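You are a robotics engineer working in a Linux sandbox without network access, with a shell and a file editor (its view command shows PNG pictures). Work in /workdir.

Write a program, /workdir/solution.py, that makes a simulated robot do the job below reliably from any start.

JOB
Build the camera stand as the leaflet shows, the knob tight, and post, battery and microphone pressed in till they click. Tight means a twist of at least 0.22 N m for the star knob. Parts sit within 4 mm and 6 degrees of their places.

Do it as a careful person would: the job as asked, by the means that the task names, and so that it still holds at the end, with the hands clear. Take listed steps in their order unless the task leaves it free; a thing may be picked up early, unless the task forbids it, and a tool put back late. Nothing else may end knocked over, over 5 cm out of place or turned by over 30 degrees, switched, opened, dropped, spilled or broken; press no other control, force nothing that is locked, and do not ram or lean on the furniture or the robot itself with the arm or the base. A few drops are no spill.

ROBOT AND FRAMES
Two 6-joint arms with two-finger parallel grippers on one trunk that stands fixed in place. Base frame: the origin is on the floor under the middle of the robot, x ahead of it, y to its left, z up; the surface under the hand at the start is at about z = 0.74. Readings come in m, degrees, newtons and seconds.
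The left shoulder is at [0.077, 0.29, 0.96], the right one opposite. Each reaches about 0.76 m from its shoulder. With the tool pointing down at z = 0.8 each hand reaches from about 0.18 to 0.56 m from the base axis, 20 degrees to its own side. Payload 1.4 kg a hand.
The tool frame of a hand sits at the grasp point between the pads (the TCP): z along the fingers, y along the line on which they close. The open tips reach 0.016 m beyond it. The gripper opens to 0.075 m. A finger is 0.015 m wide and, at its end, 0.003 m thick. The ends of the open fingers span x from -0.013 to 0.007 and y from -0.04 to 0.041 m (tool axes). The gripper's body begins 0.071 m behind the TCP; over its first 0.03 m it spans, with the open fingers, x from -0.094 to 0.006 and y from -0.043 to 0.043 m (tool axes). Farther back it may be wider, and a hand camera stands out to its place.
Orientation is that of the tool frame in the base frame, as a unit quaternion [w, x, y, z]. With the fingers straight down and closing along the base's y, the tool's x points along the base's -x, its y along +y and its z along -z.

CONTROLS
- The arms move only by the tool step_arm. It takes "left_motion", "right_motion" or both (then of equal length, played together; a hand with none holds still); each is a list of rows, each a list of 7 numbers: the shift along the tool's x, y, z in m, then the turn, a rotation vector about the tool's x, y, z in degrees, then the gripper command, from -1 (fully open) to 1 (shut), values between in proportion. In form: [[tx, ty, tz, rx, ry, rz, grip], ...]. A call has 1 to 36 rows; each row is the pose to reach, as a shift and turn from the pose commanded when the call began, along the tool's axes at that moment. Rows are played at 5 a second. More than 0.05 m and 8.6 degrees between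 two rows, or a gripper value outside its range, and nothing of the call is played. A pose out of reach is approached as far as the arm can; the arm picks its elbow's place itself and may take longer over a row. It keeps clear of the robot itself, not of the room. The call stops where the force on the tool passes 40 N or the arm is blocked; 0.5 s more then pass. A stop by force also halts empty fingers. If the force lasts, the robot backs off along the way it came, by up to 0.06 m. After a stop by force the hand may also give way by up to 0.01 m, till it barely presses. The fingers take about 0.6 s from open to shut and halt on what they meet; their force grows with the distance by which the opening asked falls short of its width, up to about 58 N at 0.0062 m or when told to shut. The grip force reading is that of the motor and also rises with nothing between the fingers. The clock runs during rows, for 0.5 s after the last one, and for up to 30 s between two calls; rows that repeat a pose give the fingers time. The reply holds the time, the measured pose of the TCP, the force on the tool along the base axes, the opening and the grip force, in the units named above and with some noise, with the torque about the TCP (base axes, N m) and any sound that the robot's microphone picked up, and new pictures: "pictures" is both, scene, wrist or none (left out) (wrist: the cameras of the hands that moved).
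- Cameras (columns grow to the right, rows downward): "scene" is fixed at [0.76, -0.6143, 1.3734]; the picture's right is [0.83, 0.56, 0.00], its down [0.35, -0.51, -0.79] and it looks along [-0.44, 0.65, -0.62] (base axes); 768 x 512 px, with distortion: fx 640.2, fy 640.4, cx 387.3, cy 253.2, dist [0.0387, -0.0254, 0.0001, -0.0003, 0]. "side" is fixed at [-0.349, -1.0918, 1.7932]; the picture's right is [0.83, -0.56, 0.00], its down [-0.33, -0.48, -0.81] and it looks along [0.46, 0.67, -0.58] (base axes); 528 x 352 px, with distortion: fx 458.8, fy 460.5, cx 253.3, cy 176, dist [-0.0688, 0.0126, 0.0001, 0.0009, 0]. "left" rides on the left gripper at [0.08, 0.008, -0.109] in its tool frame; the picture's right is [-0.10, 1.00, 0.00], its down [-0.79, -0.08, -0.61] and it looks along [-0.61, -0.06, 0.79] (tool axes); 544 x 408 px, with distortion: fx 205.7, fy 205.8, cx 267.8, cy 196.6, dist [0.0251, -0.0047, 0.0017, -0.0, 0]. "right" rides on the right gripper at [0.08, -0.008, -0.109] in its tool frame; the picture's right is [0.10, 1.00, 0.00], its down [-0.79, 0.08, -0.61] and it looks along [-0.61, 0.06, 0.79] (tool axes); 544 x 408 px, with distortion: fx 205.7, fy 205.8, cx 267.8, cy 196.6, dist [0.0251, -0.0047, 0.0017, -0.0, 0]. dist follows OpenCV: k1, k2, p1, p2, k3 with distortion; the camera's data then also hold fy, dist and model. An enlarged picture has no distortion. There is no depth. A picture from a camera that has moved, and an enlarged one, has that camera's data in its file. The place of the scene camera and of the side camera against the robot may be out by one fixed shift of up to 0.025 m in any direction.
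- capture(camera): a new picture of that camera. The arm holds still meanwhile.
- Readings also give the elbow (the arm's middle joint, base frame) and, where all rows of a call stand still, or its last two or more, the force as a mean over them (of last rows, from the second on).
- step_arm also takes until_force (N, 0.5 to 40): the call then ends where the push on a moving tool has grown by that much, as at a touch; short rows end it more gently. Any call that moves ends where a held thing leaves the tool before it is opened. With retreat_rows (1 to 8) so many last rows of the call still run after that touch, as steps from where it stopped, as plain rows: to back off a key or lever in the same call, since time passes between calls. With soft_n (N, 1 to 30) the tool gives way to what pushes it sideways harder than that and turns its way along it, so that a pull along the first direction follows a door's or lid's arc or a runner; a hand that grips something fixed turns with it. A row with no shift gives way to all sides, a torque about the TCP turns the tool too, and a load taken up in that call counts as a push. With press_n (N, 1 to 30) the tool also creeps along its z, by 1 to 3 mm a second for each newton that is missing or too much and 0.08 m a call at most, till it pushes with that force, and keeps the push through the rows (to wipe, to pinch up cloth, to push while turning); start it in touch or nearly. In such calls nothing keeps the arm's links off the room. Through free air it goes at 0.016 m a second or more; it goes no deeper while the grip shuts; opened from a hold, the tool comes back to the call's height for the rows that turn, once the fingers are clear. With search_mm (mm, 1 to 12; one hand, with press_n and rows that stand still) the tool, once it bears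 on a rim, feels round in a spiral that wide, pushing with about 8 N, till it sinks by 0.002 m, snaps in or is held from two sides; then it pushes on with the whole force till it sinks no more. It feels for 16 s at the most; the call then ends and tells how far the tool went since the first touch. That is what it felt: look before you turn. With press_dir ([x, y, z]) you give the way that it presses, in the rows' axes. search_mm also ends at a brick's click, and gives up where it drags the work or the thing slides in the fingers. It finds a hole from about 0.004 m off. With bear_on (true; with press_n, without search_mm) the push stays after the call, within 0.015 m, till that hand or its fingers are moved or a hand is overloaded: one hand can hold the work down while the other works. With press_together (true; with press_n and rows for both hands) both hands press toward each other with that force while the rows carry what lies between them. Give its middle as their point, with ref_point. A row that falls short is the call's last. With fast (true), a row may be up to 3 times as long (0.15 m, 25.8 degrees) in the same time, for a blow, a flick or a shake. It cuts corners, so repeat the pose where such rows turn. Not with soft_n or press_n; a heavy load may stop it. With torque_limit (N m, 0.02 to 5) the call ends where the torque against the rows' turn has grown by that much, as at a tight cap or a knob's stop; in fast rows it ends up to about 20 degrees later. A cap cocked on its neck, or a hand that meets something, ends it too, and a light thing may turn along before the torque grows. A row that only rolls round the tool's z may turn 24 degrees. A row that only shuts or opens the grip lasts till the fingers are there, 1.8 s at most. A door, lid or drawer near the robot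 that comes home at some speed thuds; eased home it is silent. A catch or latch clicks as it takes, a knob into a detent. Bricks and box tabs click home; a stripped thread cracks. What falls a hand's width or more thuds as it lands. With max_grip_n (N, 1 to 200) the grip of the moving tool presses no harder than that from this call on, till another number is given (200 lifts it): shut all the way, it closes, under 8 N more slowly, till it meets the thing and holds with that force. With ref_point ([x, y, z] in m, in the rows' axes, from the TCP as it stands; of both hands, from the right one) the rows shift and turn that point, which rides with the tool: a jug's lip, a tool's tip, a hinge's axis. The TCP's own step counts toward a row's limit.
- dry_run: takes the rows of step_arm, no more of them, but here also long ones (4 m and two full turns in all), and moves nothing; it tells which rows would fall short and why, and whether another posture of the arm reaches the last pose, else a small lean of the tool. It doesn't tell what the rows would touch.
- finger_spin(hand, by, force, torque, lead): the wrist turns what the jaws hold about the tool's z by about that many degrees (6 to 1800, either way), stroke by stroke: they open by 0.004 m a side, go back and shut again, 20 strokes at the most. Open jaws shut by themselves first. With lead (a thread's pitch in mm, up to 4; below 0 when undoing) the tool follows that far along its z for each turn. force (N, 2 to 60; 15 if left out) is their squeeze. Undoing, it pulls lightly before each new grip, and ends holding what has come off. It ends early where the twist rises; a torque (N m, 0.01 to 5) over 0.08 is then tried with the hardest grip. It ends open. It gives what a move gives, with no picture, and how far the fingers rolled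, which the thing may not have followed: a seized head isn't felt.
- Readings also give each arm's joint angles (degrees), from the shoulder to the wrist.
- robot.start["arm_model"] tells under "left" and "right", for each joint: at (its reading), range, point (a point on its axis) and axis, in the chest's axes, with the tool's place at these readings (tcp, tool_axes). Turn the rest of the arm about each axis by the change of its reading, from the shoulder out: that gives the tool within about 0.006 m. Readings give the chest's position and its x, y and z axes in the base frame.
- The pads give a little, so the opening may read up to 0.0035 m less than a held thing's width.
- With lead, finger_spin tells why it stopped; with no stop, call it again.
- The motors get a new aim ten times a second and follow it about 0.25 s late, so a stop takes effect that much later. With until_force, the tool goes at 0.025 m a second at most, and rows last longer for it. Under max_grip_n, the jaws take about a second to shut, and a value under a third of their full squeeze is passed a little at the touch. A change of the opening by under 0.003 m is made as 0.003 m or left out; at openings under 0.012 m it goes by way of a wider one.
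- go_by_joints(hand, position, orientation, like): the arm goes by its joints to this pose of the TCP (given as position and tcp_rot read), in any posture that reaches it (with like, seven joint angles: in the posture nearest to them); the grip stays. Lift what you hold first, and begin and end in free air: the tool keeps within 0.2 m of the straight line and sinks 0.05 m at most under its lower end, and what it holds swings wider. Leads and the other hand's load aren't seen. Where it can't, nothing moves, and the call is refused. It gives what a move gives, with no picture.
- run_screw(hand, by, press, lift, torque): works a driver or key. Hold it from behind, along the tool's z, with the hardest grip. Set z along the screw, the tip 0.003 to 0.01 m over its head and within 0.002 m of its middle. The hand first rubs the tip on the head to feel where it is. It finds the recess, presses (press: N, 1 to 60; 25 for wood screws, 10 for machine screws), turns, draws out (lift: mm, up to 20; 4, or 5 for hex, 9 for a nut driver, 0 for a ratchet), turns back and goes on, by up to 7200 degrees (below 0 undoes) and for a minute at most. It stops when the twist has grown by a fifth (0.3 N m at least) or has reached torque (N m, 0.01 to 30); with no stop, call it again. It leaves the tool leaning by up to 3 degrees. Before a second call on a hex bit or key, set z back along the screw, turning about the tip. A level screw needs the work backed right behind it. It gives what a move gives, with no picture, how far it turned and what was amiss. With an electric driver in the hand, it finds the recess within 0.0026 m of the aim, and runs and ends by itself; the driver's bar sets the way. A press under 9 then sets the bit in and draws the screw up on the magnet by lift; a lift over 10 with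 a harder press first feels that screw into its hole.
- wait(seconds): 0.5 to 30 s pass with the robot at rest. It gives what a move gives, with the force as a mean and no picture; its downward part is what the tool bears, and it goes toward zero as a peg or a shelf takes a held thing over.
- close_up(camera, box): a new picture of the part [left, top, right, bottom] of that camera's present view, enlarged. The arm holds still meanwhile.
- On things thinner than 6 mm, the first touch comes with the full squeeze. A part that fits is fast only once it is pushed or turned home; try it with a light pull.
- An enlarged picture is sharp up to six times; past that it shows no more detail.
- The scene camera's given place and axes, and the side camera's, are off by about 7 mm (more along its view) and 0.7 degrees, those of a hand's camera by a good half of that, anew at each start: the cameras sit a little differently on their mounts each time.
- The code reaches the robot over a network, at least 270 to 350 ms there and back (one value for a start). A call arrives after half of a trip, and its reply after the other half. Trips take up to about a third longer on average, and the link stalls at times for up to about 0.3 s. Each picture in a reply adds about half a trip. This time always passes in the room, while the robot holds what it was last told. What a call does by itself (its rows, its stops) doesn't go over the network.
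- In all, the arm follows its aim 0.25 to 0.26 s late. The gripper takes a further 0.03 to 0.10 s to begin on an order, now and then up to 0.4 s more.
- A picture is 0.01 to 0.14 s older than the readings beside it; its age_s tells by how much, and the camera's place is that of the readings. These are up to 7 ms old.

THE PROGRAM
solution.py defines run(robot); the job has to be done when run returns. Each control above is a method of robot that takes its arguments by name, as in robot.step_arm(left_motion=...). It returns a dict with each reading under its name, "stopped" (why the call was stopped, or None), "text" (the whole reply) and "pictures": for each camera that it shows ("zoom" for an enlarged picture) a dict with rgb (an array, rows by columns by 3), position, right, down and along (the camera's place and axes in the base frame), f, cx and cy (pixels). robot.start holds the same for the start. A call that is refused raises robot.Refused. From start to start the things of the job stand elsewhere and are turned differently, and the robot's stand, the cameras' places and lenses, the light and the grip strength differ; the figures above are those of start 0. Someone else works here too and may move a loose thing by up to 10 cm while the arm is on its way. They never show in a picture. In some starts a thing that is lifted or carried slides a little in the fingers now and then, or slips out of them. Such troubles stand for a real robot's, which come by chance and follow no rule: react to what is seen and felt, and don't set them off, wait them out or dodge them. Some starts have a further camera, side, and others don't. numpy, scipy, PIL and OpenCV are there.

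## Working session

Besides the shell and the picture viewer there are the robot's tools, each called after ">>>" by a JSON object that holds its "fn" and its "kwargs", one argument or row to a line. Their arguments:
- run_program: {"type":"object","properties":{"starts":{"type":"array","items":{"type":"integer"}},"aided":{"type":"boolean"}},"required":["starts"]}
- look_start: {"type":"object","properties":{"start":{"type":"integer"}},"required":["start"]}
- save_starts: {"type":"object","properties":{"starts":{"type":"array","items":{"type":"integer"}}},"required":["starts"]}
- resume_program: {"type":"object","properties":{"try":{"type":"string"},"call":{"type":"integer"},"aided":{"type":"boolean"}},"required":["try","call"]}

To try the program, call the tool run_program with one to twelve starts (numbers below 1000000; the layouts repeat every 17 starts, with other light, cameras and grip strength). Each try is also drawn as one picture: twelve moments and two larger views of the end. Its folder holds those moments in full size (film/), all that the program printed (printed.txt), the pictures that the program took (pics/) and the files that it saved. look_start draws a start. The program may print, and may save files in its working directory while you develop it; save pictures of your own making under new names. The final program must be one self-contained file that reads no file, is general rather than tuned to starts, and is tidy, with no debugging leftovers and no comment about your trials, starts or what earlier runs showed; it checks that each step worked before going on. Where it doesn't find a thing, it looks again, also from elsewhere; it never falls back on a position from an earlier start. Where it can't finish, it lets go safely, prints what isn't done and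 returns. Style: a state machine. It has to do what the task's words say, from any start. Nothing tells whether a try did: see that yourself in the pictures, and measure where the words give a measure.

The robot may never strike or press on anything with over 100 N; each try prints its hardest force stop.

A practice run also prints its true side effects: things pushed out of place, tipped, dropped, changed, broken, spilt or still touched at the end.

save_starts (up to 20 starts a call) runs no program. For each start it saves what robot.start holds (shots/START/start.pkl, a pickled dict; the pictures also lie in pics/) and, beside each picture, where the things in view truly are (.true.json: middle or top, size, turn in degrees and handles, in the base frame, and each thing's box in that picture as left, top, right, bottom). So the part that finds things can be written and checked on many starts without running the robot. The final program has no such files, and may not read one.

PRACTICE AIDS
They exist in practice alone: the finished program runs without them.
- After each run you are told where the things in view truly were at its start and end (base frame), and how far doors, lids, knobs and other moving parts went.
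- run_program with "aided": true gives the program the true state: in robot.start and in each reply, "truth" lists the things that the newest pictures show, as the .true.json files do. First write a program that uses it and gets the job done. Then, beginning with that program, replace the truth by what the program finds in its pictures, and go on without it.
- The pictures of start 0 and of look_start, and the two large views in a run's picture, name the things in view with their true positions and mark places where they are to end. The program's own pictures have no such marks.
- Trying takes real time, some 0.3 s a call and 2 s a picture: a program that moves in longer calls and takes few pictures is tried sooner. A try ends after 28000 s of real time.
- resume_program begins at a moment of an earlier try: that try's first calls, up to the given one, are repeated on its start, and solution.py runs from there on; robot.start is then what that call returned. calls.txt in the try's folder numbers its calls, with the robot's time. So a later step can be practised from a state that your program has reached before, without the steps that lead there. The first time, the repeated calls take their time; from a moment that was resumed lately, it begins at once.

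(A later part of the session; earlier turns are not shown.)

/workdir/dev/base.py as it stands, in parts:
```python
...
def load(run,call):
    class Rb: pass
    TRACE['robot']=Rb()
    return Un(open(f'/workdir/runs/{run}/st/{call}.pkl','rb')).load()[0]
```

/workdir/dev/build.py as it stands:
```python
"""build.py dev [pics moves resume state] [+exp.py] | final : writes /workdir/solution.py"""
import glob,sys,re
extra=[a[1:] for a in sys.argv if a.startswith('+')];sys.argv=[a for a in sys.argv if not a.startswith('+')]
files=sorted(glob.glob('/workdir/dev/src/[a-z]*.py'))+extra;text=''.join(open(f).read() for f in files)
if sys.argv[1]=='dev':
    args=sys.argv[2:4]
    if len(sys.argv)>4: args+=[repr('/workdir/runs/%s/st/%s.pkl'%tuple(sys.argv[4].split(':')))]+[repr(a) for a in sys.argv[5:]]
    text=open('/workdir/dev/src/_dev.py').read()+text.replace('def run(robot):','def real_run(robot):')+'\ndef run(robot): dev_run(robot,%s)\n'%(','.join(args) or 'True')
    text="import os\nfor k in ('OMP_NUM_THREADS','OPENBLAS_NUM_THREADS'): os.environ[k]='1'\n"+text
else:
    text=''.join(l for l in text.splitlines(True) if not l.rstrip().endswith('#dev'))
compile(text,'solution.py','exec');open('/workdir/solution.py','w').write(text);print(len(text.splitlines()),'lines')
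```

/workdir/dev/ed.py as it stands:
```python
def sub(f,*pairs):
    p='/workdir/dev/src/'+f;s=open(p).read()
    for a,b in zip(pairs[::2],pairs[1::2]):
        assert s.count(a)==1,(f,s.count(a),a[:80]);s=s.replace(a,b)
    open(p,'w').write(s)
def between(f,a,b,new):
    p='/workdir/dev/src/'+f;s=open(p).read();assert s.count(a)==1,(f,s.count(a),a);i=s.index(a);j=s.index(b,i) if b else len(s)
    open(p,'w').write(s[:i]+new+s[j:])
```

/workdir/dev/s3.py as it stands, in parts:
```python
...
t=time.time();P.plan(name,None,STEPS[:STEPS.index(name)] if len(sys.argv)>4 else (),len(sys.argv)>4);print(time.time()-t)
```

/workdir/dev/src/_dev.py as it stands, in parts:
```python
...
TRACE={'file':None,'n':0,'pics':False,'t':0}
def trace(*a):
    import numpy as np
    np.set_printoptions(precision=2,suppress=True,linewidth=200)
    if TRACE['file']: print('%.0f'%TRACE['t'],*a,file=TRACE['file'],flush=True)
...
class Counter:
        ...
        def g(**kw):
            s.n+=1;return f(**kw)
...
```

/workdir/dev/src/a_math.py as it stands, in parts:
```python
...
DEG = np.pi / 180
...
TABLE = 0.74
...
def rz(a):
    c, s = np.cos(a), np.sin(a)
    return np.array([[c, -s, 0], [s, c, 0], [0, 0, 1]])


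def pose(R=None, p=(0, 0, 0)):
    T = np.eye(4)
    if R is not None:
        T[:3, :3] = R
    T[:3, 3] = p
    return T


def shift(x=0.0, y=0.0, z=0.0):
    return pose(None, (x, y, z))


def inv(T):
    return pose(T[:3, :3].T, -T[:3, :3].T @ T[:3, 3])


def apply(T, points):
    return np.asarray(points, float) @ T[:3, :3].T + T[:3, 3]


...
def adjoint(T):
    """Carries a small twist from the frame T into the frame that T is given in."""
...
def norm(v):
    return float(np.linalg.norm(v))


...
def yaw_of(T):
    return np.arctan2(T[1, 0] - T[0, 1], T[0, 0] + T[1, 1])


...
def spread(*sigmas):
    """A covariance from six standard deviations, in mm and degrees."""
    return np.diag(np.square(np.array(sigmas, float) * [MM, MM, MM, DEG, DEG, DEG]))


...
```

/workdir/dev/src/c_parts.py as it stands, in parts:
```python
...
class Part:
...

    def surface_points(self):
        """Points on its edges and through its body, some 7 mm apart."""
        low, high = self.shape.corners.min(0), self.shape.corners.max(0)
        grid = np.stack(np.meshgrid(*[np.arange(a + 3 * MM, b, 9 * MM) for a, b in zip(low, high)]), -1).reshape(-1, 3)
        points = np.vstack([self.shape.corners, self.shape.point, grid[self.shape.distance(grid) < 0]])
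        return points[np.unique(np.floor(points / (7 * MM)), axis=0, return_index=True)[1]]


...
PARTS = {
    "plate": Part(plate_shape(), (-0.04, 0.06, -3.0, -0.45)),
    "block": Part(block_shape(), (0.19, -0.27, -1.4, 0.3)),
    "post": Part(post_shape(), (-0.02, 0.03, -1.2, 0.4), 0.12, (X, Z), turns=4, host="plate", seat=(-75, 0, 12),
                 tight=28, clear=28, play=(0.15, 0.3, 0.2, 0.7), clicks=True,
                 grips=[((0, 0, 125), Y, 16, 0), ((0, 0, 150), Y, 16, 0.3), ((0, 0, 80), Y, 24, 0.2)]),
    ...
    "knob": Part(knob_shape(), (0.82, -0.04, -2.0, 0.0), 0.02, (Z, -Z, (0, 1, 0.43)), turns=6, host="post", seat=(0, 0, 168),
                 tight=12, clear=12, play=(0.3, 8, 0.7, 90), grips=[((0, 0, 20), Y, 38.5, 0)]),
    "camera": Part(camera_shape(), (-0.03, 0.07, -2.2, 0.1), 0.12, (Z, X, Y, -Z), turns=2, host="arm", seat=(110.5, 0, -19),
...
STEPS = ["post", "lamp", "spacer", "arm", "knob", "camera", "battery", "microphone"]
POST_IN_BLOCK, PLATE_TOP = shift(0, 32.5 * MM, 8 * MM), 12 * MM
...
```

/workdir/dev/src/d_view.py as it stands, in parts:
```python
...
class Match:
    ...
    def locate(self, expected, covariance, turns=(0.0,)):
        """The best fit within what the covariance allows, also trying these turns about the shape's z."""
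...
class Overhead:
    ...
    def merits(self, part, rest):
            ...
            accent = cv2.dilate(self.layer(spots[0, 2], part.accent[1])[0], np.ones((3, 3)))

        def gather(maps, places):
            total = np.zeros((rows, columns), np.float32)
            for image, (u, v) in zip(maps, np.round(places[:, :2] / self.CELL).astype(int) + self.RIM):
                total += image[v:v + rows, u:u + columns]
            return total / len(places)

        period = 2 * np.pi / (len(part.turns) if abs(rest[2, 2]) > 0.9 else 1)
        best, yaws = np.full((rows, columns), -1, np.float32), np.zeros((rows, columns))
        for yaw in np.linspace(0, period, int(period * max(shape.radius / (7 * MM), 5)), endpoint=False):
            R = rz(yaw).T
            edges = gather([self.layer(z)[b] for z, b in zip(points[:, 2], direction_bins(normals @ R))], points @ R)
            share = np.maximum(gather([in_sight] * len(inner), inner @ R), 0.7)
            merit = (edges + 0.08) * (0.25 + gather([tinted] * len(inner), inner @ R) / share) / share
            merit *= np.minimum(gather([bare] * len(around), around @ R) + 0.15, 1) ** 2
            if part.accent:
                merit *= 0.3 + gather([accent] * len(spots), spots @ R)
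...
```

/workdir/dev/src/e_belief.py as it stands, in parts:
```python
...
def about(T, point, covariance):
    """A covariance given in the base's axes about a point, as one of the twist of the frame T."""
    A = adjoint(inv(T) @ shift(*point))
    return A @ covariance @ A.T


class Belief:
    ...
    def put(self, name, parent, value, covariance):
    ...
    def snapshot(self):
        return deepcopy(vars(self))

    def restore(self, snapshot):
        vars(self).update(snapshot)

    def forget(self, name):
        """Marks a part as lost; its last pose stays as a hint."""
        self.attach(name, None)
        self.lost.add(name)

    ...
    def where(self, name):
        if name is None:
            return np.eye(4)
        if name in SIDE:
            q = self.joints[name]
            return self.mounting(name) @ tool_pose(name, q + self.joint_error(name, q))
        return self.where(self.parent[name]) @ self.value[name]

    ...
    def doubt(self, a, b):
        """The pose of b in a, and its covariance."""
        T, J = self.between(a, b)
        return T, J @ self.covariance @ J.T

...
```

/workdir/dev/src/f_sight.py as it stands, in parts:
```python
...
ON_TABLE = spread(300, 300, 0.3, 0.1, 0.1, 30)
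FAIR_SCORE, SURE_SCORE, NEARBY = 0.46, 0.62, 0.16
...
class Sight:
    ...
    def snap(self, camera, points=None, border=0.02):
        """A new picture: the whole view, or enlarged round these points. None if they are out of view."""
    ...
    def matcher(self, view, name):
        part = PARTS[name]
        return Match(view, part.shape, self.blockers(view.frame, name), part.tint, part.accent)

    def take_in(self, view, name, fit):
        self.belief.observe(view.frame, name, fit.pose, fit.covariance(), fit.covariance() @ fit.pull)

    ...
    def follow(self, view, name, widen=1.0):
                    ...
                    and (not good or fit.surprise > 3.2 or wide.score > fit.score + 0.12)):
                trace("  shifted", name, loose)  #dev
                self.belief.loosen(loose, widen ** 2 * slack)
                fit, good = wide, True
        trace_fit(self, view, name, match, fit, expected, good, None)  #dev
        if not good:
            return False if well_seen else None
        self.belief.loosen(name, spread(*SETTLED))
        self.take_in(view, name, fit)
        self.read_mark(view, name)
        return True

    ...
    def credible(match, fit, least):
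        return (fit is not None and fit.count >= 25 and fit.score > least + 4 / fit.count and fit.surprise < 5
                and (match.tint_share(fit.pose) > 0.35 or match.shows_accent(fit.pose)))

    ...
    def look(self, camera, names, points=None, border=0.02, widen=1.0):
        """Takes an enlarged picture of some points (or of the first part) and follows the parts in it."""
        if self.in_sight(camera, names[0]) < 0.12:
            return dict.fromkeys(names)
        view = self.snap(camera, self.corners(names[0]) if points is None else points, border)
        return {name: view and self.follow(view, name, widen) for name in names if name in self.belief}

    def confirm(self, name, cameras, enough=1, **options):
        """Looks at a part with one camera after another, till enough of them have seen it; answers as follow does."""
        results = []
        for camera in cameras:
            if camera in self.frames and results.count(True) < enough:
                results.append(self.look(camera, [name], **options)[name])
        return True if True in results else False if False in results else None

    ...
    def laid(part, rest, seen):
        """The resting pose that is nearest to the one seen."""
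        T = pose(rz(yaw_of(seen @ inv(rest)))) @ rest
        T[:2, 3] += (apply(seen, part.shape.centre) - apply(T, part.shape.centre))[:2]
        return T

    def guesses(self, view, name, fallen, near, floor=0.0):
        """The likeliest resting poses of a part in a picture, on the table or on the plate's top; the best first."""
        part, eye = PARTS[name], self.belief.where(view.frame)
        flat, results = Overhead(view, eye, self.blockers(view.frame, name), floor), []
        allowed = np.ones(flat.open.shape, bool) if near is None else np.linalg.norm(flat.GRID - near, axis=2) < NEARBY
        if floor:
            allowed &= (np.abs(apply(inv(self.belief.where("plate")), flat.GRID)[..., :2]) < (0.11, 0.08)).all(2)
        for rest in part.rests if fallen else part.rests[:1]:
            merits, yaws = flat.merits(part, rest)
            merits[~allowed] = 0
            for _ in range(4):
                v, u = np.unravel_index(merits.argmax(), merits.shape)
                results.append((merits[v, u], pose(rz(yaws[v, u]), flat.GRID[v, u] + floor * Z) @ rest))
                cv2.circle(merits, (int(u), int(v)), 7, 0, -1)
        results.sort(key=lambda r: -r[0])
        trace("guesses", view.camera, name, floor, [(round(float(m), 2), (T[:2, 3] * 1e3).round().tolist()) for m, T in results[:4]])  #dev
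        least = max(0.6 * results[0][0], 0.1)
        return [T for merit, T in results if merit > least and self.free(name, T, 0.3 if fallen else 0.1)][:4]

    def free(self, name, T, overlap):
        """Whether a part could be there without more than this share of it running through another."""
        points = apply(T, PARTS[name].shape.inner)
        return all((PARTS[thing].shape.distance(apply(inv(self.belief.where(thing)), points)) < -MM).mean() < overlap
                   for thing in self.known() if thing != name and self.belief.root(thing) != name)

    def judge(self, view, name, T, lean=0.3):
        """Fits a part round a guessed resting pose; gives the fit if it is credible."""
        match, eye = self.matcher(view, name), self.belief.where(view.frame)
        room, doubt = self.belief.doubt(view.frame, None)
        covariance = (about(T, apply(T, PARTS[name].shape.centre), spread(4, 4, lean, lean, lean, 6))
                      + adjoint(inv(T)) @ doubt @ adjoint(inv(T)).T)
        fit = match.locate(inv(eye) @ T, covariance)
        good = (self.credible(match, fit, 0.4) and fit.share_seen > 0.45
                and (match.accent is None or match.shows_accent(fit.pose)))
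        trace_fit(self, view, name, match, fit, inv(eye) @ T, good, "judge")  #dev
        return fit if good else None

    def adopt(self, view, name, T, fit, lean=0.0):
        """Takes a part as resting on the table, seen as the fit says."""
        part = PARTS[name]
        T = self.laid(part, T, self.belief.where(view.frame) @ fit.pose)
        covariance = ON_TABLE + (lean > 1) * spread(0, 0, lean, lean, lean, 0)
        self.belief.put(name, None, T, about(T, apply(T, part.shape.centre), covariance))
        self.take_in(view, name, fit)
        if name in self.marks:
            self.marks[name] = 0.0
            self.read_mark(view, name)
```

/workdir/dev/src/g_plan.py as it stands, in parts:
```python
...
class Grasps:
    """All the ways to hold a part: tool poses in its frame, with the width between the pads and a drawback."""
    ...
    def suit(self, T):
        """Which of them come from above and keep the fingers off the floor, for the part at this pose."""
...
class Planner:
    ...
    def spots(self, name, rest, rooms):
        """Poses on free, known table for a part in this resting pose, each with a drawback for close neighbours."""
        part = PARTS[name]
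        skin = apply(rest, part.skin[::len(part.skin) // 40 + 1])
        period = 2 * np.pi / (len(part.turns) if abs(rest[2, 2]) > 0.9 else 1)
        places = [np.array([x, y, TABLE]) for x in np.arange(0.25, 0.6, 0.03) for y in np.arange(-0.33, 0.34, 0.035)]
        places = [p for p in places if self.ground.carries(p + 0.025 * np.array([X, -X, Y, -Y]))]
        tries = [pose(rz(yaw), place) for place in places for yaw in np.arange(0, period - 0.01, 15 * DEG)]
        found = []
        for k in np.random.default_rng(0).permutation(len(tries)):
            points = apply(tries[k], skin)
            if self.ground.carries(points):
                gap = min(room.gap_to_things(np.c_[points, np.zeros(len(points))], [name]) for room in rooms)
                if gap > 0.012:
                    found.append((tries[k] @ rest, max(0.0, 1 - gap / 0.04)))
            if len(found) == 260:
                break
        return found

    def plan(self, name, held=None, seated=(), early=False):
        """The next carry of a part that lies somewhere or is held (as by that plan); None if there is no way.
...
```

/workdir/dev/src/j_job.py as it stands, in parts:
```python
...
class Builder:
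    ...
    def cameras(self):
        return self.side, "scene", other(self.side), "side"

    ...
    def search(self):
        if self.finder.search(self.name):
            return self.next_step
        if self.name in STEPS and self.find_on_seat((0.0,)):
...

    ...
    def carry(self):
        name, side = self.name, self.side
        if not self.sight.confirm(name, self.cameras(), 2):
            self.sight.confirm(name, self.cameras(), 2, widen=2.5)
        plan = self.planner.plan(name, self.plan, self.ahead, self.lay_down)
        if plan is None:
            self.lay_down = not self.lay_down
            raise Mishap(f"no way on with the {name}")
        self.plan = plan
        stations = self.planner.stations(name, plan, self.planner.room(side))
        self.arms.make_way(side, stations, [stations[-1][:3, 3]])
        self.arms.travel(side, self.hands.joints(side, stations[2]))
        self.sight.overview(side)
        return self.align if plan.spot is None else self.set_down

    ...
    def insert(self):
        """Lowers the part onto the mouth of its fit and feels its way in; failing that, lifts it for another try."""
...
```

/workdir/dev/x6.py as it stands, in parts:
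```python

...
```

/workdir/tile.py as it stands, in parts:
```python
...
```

```bash
cd /workdir; awk '$1>=439 && $1<=475' runs/023_start18/log.txt | grep 'spacer' | cut -c1-150 | head -30
```

```text
439 == recover spacer call 251
440 == retrieve spacer call 252
444 guesses scene spacer 0.0 [(0.34, [228.0, 343.0]), (0.34, [227.0, 354.0]), (0.18, [243.0, 322.0]), (0.17, [239.0, 306.0])]
444 guesses scene spacer 0.012 [(0.07, [366.0, 120.0]), (0.06, [389.0, 124.0]), (0.06, [351.0, 106.0]), (0.05, [375.0, 124.0])]
444   fit 169 scene spacer OK  s0.60 n203 seen1.00 sur1.8 tint0.88 c0.00 [-1.2 -0.8 -1.3] [1.  4.8 9.5] judge
444   fit 169 scene spacer OK  s0.59 n204 seen1.00 sur1.5 tint0.83 c0.00 [0.2 0.6 0.2] [-0.2  4.7  8.1] judge
444   fit 170 scene spacer OK  s0.74 n203 seen1.00 sur0.8 tint0.91 c0.00 [ 1.2  0.1 -1.7] [ 0.8 -0.2 -4.6] judge
444   fit 171 side spacer OK  s0.67 n199 seen1.00 sur1.2 tint1.00 c0.00 [-1.6 -5.6  6.3] [0.  0.4 0.4] 
444 verdicts spacer 0.74 [None, None, True]
444 == next_step spacer call 257
444 == look_ahead spacer call 258
444 == choose spacer call 258
444 plan spacer 0 False ('left', 0.56, 0.028, [0.0, -2.0, 22.0], 'skew', 0, 'tilt', 8, None)
444 == approach spacer call 258
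456   fit 174 left spacer OK  s0.69 n191 seen1.00 sur1.2 tint0.96 c0.00 [ 0.9 -0.1  1. ] [-0.   0.3  0.2] 
456   fit 175 scene spacer OK  s0.73 n199 seen0.98 sur0.4 tint0.94 c0.00 [-0.  0. -0.] [ 0.  -0.  -0.1] 
460   fit 176 left spacer OK  s0.72 n185 seen1.00 sur0.6 tint0.98 c0.00 [-0.2 -0.3 -0.1] [0.  0.2 0.1] 
464   fit 177 left spacer OK  s0.73 n181 seen1.00 sur1.1 tint0.99 c0.00 [-0.3 -0.6 -0.2] [-0.   0.1 -0. ] 
464 == grasp spacer call 267
468 == carry spacer call 269
468   fit 178 left spacer OK  s0.66 n146 seen0.82 sur0.8 tint0.97 c0.00 [-0.3 -0.2  0.4] [-1.8 -0.1  0.2] 
468   fit 179 scene spacer OK  s0.72 n111 seen0.55 sur0.8 tint0.98 c0.00 [-0.1 -0.1 -0.3] [-0.1 -0.2 -0.3] 
468 plan spacer 0 False ('left', 0.41, 0.028, [0.0, -3.0, 21.0], 'skew', 0, 'tilt', 8, None)
```

```bash
cd /workdir; python3 tile.py view/v.png 3 420 runs/023_start18/ov/170.jpg runs/023_start18/ov/176.jpg runs/023_start22/film/$(ls runs/023_start22/film | tail -1)
```

```text
(no output)
```

View /workdir/view/v.png

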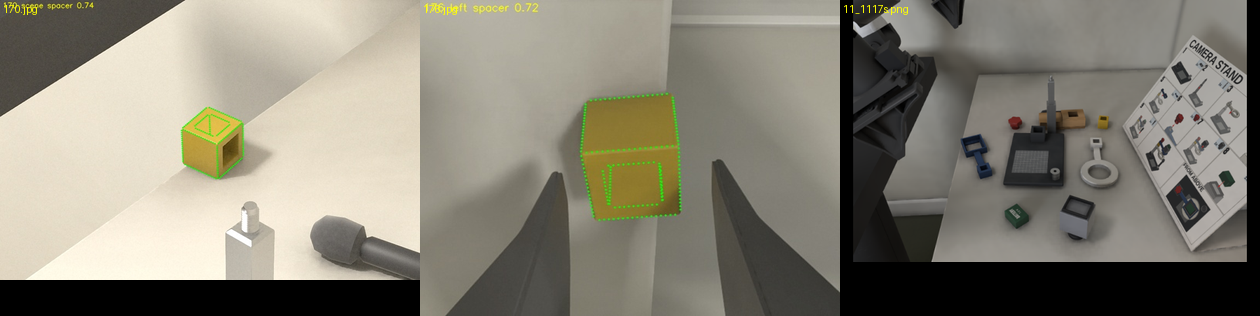

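```bash
cd /workdir/dev; grep -n "laid(" src/*.py; sed -n '/def seek/,/def guesses/p' src/f_sight.py
```

```text
src/f_sight.py:221:            tries.append((fit.score, self.laid(part, T, eye @ fit.pose)) if fit else (0.0, T))
src/f_sight.py:243:    def laid(part, rest, seen):
src/f_sight.py:289:        T = self.laid(part, T, self.belief.where(view.frame) @ fit.pose)
src/j_job.py:234:        T = self.sight.laid(PARTS[name], spot, belief.where(name))
    def seek(self, view, name, fallen=False, near=None, strict=False):
        """Seeks a part in a whole picture, and makes sure of it in an enlarged one and with other cameras.

        It lies as it was laid out, or (fallen) in any pose, and perhaps on the plate or leaning on something.
        """
        part, eye, lean, tries = PARTS[name], self.belief.where(view.frame), 7 if fallen else 0.3, []
        guesses = self.guesses(view, name, fallen, near)
        if fallen and name in STEPS and "plate" in self.belief:
            guesses += self.guesses(view, name, fallen, near, PLATE_TOP)
        for T in guesses + [T @ pose(rz(np.pi)) for T in guesses if name in ("plate", "block")]:
            fit = self.judge(view, name, T, lean)
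            tries.append((fit.score, self.laid(part, T, eye @ fit.pose)) if fit else (0.0, T))
        tries.sort(key=lambda t: -t[0])
        best, least = None, FAIR_SCORE
        for score, T in tries[:2 + (len(tries) > 2 and tries[2][0] > 0)]:
            if least < SURE_SCORE and (best is None or score > 0):
                close = self.snap(view.camera, apply(T, part.shape.corners), 0.035)
                fit = close and self.judge(close, name, T, lean)
                if fit and fit.score > least:
                    best, least = (close, name, T, fit, lean), fit.score
        if best is None:
            return False
        before, verdicts = self.belief.snapshot(), []
        self.adopt(*best)
        for camera in self.frames:
            if camera != view.camera and True not in verdicts:
                verdicts.append(self.look(camera, [name], border=0.03, widen=0)[name])
        trace("verdicts", name, round(least, 2), verdicts)  #dev
        if least + 0.2 * (True in verdicts) - 0.08 * verdicts.count(False) < (SURE_SCORE if strict else FAIR_SCORE):
            self.belief.restore(before)
        return name in self.belief

    @staticmethod
    def laid(part, rest, seen):
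        """The resting pose that is nearest to the one seen."""
        T = pose(rz(yaw_of(seen @ inv(rest)))) @ rest
        T[:2, 3] += (apply(seen, part.shape.centre) - apply(T, part.shape.centre))[:2]
        return T

    def guesses(self, view, name, fallen, near, floor=0.0):
```

```bash
cd /workdir/dev; cat > /tmp/e4.py <<'E'
from ed import *
sub('c_parts.py','''    def surface_points(self):''','''    def laid(self, rest, T):
        """A resting pose, turned and shifted on its floor to be nearest to the pose T."""
        rest = pose(rz(yaw_of(T @ inv(rest)))) @ rest
        rest[:2, 3] += (apply(T, self.shape.centre) - apply(rest, self.shape.centre))[:2]
        return rest

    def dropped(self, T, floor):
        """Where it rests if it falls straight down from the pose T."""
        rest = max((rest @ S for rest in self.rests for S in self.likenesses), key=lambda S: S[2, :3] @ T[2, :3])
        return self.laid(shift(z=floor) @ rest, T)

    def tumbled(self, T):
        """The resting poses on the same spot as T that differ from it by quarter turns, and may look much like it."""
        place = np.r_[apply(T, self.shape.centre)[:2], apply(T, self.shape.corners)[:, 2].min()]
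        level_axis = T[:3, np.argmin(np.abs(T[2, :3]))]
        return [pose(rz(np.arctan2(level_axis[1], level_axis[0]) + turn), place) @ rest
                for rest in self.rests for turn in np.arange(0, self.period(rest) - 0.01, np.pi / 2)]

    def period(self, rest):
        """The turn about the upright after which it looks the same in this resting pose."""
        return 2 * np.pi / (len(self.turns) if abs(rest[2, 2]) > 0.9 else 1)

    def surface_points(self):''',
'grips=[((0, 0, 20), Y, 38.5, 0)])','grips=[((0, 0, 20), Y, 38.5, 0), ((0, 0, 20), X, 40, 3), ((0, 0, 6), X, 23, 3)])')
sub('d_view.py','period = 2 * np.pi / (len(part.turns) if abs(rest[2, 2]) > 0.9 else 1)','period = part.period(rest)')
sub('g_plan.py','''        period = 2 * np.pi / (len(part.turns) if abs(rest[2, 2]) > 0.9 else 1)
''','','np.arange(0, period - 0.01, 15 * DEG)]','np.arange(0, part.period(rest) - 0.01, 15 * DEG)]')
between('f_sight.py','        part, eye, lean, tries = PARTS[name]','    def guesses(self','''        part, belief, guesses = PARTS[name], self.belief, []
        for floor in [0.0] + [PLATE_TOP] * (fallen and name in STEPS and "plate" in belief):
            guesses += self.guesses(view, name, fallen, near, floor)
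        guesses += [T @ pose(rz(np.pi)) for T in guesses if name not in STEPS]
        tries, best = self.ranked(view, name, guesses, fallen), None
        for fit, T in tries[:2 + (len(tries) > 2 and tries[2][0] is not None)]:
            if best is None or (fit and best[1].score < SURE_SCORE):
                close = self.snap(view.camera, apply(T, part.shape.corners), 0.035)
                fit, T = self.ranked(close, name, [T], fallen)[0] if close else (None, T)
                if fit and fallen:
                    fit, T = self.ranked(close, name, [T] + part.tumbled(T), fallen)[0]
                if fit and fit.score > (best[1].score if best else FAIR_SCORE):
                    best = close, fit, T
        if best is None:
            return False
        before, verdicts, score = belief.snapshot(), [], best[1].score
        self.adopt(name, *best, fallen)
        for camera in self.frames:
            if camera != view.camera and True not in verdicts:
                verdicts.append(self.look(camera, [name], border=0.03, widen=0)[name])
        trace("verdicts", name, round(score, 2), verdicts, "up", belief.where(name)[2, :3])  #dev
        if score + 0.2 * (True in verdicts) - 0.08 * verdicts.count(False) < (SURE_SCORE if strict else FAIR_SCORE):
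            belief.restore(before)
        return name in belief

    def ranked(self, view, name, guesses, fallen):
        """For each guess its fit (None if that is not credible) and its bettered resting pose; the best first."""
        eye, fits = self.belief.where(view.frame), [self.judge(view, name, T, fallen) for T in guesses]
        tries = [(fit, PARTS[name].laid(T, eye @ fit.pose) if fit else T) for fit, T in zip(fits, guesses)]
        return sorted(tries, key=lambda t: -t[0].score if t[0] else 0)

''')
sub('f_sight.py','def guesses(self, view, name, fallen, near, floor=0.0):','def guesses(self, view, name, fallen, near, floor):',
'''        least = max(0.6 * results[0][0], 0.1)
        return [T for merit, T in results if merit > least and self.free(name, T, 0.3 if fallen else 0.1)][:4]
''','''        results = [T for merit, T in results if merit > max(0.6 * results[0][0], 0.1)]
        if fallen and near is not None and name in self.belief.lost:
            T = part.dropped(self.belief.where(name), TABLE + floor)
            if np.any(allowed & (np.linalg.norm(flat.GRID - near, axis=2) < flat.CELL)):
                results.insert(0, T)
        return [T for T in results if self.free(name, T, 0.3 if fallen else 0.1)][:4 + fallen]
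''')
between('f_sight.py','    def judge(self','        fit = match.locate(inv(eye) @ T','''    def judge(self, view, name, T, fallen):
        """Fits a part round a guessed resting pose; gives the fit if it is credible."""
        match, eye = self.matcher(view, name), self.belief.where(view.frame)
        leeway = spread(7, 7, 4, 7, 7, 10) if fallen else spread(4, 4, 0.3, 0.3, 0.3, 6)
        covariance = (about(T, apply(T, PARTS[name].shape.centre), leeway)
                      + adjoint(inv(T)) @ self.belief.doubt(view.frame, None)[1] @ adjoint(inv(T)).T)
''')
between('f_sight.py','    def adopt(self','        self.take_in(view, name, fit)\n        if name in self.marks','''    def adopt(self, name, view, fit, T, fallen):
        """Takes a part as resting about as T says, and seen as the fit says."""
        covariance = ON_TABLE + fallen * spread(0, 0, 4, 7, 7, 0)
        self.belief.put(name, None, T, about(T, apply(T, PARTS[name].shape.centre), covariance))
''')
sub('j_job.py','T = self.sight.laid(PARTS[name], spot, belief.where(name))','T = PARTS[name].laid(spot, belief.where(name))',
'''        if not self.sight.confirm(name, self.cameras(), 2):
            belief.forget(name)
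            self.finder.search(name, True)''','''        if self.tries or not self.sight.confirm(name, self.cameras(), 2):
            belief.forget(name)
            self.finder.search(name, True)''')
E
PYTHONPATH=. python3 /tmp/e4.py; ls ../runs/023_start27/st | sort -n | tr '\n' ' '; grep "== \(choose\|recover\)" ../runs/023_start27/log.txt | tail -16 | head -6;  grep "== \(choose\|recover\)" ../runs/023_start24/log.txt | tail -14 | head -4; cat s3.py
```

```text
31.pkl 43.pkl 48.pkl 64.pkl 76.pkl 82.pkl 91.pkl 98.pkl 110.pkl 115.pkl 123.pkl 135.pkl 139.pkl 153.pkl 161.pkl 164.pkl 168.pkl 179.pkl 184.pkl 191.pkl 202.pkl 216.pkl 227.pkl 231.pkl 245.pkl 257.pkl 262.pkl 276.pkl 287.pkl 291.pkl 308.pkl 320.pkl 325.pkl 333.pkl 336.pkl 342.pkl 345.pkl 351.pkl 354.pkl 360.pkl 363.pkl 369.pkl 372.pkl 378.pkl 476 == recover arm call 262
481 == choose arm call 276
567 == choose knob call 308
602 == recover knob call 325
607 == choose knob call 333
607 == recover knob call 333
591 == recover arm call 330
618 == choose arm call 354
718 == choose knob call 387
718 == recover knob call 387
from base import *
run,call,name=sys.argv[1:4];b=load(run,call);P=b.planner;bl=b.belief;TRACE['file']=sys.stdout
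if name not in bl: bl.lost.discard(name)
t=time.time();P.plan(name,None,STEPS[:STEPS.index(name)] if len(sys.argv)>4 else (),len(sys.argv)>4);print(time.time()-t)
```

```bash
cd /workdir/dev; cat > s4.py <<'E'
from base import *
run,call,name=sys.argv[1:4];b=load(run,call);P=b.planner;bl=b.belief;TRACE['file']=sys.stdout
bl.lost.discard(name);print(bl.where(name))
for k in range(4):
    t=time.time();p=P.plan(name);print(round(time.time()-t,1))
    if p is None or p.spot is None: break
    print('up',p.spot[2,:3]);bl.put(name,None,p.spot,ON_TABLE)
E
python3 s4.py 023_start27 333 knob; python3 s4.py 023_start24 387 knob
```

```text
[[-1.    0.04 -0.    0.29]
 [ 0.04  1.    0.02  0.36]
 [ 0.    0.02 -1.    0.77]
 [ 0.    0.    0.    1.  ]]
0 plan knob 0 False None
0 improvised knob 25
0 plan knob 0 False None
191.0
[[-0.75  0.07 -0.66  0.57]
 [-0.55 -0.63  0.55 -0.05]
 [-0.38  0.77  0.51  0.75]
 [ 0.    0.    0.    1.  ]]
0 plan knob 0 False None
0 improvised knob 0
9.4
```

```bash
cd /workdir; grep -n "knob" runs/023_start24/log.txt | awk '$1 ~ /:(744|817)$/' | grep -v BAD | cut -c1-150 | head -14; cd dev; cat > /tmp/k.py <<'E'
import sys;sys.path.insert(0,'/workdir/dev')
from base import *
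p=PARTS['knob'];g=Grasps(p);print(len(g.poses))
for r in p.rests:
    s=g.suit(shift(z=TABLE)@r);print(r[2,:3],[(int(w*1e4),int((s&(g.widths==w)).sum())) for w in np.unique(g.widths)])
S=[g.suit(shift(z=TABLE)@r) for r in p.rests]
for i,j in((0,2),(1,2),(0,1)):
    m=S[i]&S[j];print(i,j,m.sum(),[(round(g.widths[k]*1e3),round(np.degrees(np.arccos(-(p.rests[i]@g.poses[k])[2,2]))),round(np.degrees(np.arccos(-(p.rests[j]@g.poses[k])[2,2])))) for k in np.flatnonzero(m)[:20]])
E
python3 /tmp/k.py
```

```text
832:744 guesses scene knob 0.0 [(0.25, [558.0, -38.0]), (0.09, [561.0, -59.0]), (0.08, [579.0, -35.0]), (0.07, [456.0, -134.0])]
835:744 guesses left knob 0.0 [(0.2, [549.0, -41.0]), (0.17, [564.0, -56.0]), (0.07, [534.0, -26.0]), (0.06, [717.0, -41.0])]
836:744   fit 255 left knob OK  s0.45 n139 seen0.99 sur0.8 tint0.86 c0.00 [ 0.6 -1.3  0.1] [-0.  -0.  -4.1] judge
840:744 guesses right knob 0.0 [(0.19, [567.0, -38.0]), (0.08, [489.0, -113.0]), (0.07, [519.0, -80.0]), (0.06, [714.0, -65.0])]
843:744 guesses side knob 0.0 [(0.3, [564.0, -47.0]), (0.09, [582.0, -104.0]), (0.08, [543.0, -41.0]), (0.08, [471.0, -122.0])]
844:744   fit 256 side knob OK  s0.43 n123 seen1.00 sur1.4 tint0.77 c0.00 [-5.4  2.6 -0. ] [0. 0. 2.] judge
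846:744 guesses scene knob 0.0 [(0.25, [558.0, -38.0]), (0.1, [537.0, -308.0]), (0.09, [561.0, -59.0]), (0.09, [345.0, -143.0])]
849:744 guesses left knob 0.0 [(0.2, [549.0, -41.0]), (0.17, [564.0, -56.0]), (0.1, [342.0, -203.0]), (0.1, [744.0, 55.0])]
850:744   fit 255 left knob OK  s0.45 n139 seen0.99 sur0.8 tint0.86 c0.00 [ 0.6 -1.3  0.1] [-0.  -0.  -4.1] judge
854:744 guesses right knob 0.0 [(0.19, [567.0, -38.0]), (0.1, [522.0, -278.0]), (0.09, [333.0, -134.0]), (0.09, [813.0, -74.0])]
857:744 guesses side knob 0.0 [(0.3, [564.0, -47.0]), (0.13, [798.0, -8.0]), (0.11, [381.0, -236.0]), (0.1, [762.0, -194.0])]
858:744   fit 256 side knob OK  s0.43 n123 seen1.00 sur1.4 tint0.77 c0.00 [-5.4  2.6 -0. ] [0. 0. 2.] judge
860:744 guesses scene knob 0.0 [(0.33, [565.0, -57.0]), (0.28, [561.0, -38.0]), (0.25, [558.0, -38.0]), (0.12, [587.0, -57.0])]
861:744 guesses scene knob 0.012 [(0.09, [462.0, -54.0]), (0.08, [339.0, 10.0]), (0.08, [388.0, 9.0]), (0.08, [429.0, -68.0])]
2708
[0. 0. 1.] [(230, 0), (385, 504), (400, 504)]
[ 0.  0. -1.] [(230, 318), (385, 114), (400, 114)]
[0.   0.92 0.4 ] [(230, 37), (385, 0), (400, 168)]
0 2 96 [(40, 0, 67), (40, 0, 67), (40, 0, 67), (40, 0, 67), (40, 8, 59), (40, 8, 59), (40, 8, 59), (40, 8, 59), (40, 8, 74), (40, 8, 74), (40, 8, 74), (40, 8, 74), (40, 15, 52), (40, 15, 52), (40, 15, 52), (40, 15, 52), (40, 23, 44), (40, 23, 44), (40, 23, 44), (40, 23, 44)]
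1 2 31 [(23, 75, 38), (23, 75, 38), (23, 68, 46), (23, 68, 46), (23, 60, 53), (23, 60, 53), (23, 52, 61), (23, 52, 61), (40, 52, 61), (23, 45, 68), (23, 45, 68), (40, 45, 68), (40, 38, 76), (23, 38, 76), (23, 38, 76), (23, 38, 76), (40, 38, 76), (23, 45, 68), (23, 45, 68), (23, 45, 68)]
0 1 0 []
```

```bash
cd /workdir; sort -k3 -n /tmp/mem.txt | tail -3; cd dev; python3 build.py dev True False
```

```text
Mem:            3984        2119        1615          13         484        1865
Mem:            3984        2120        1617          13         481        1863
Mem:            3984        2194        1681          13         341        1789
2923 lines
```

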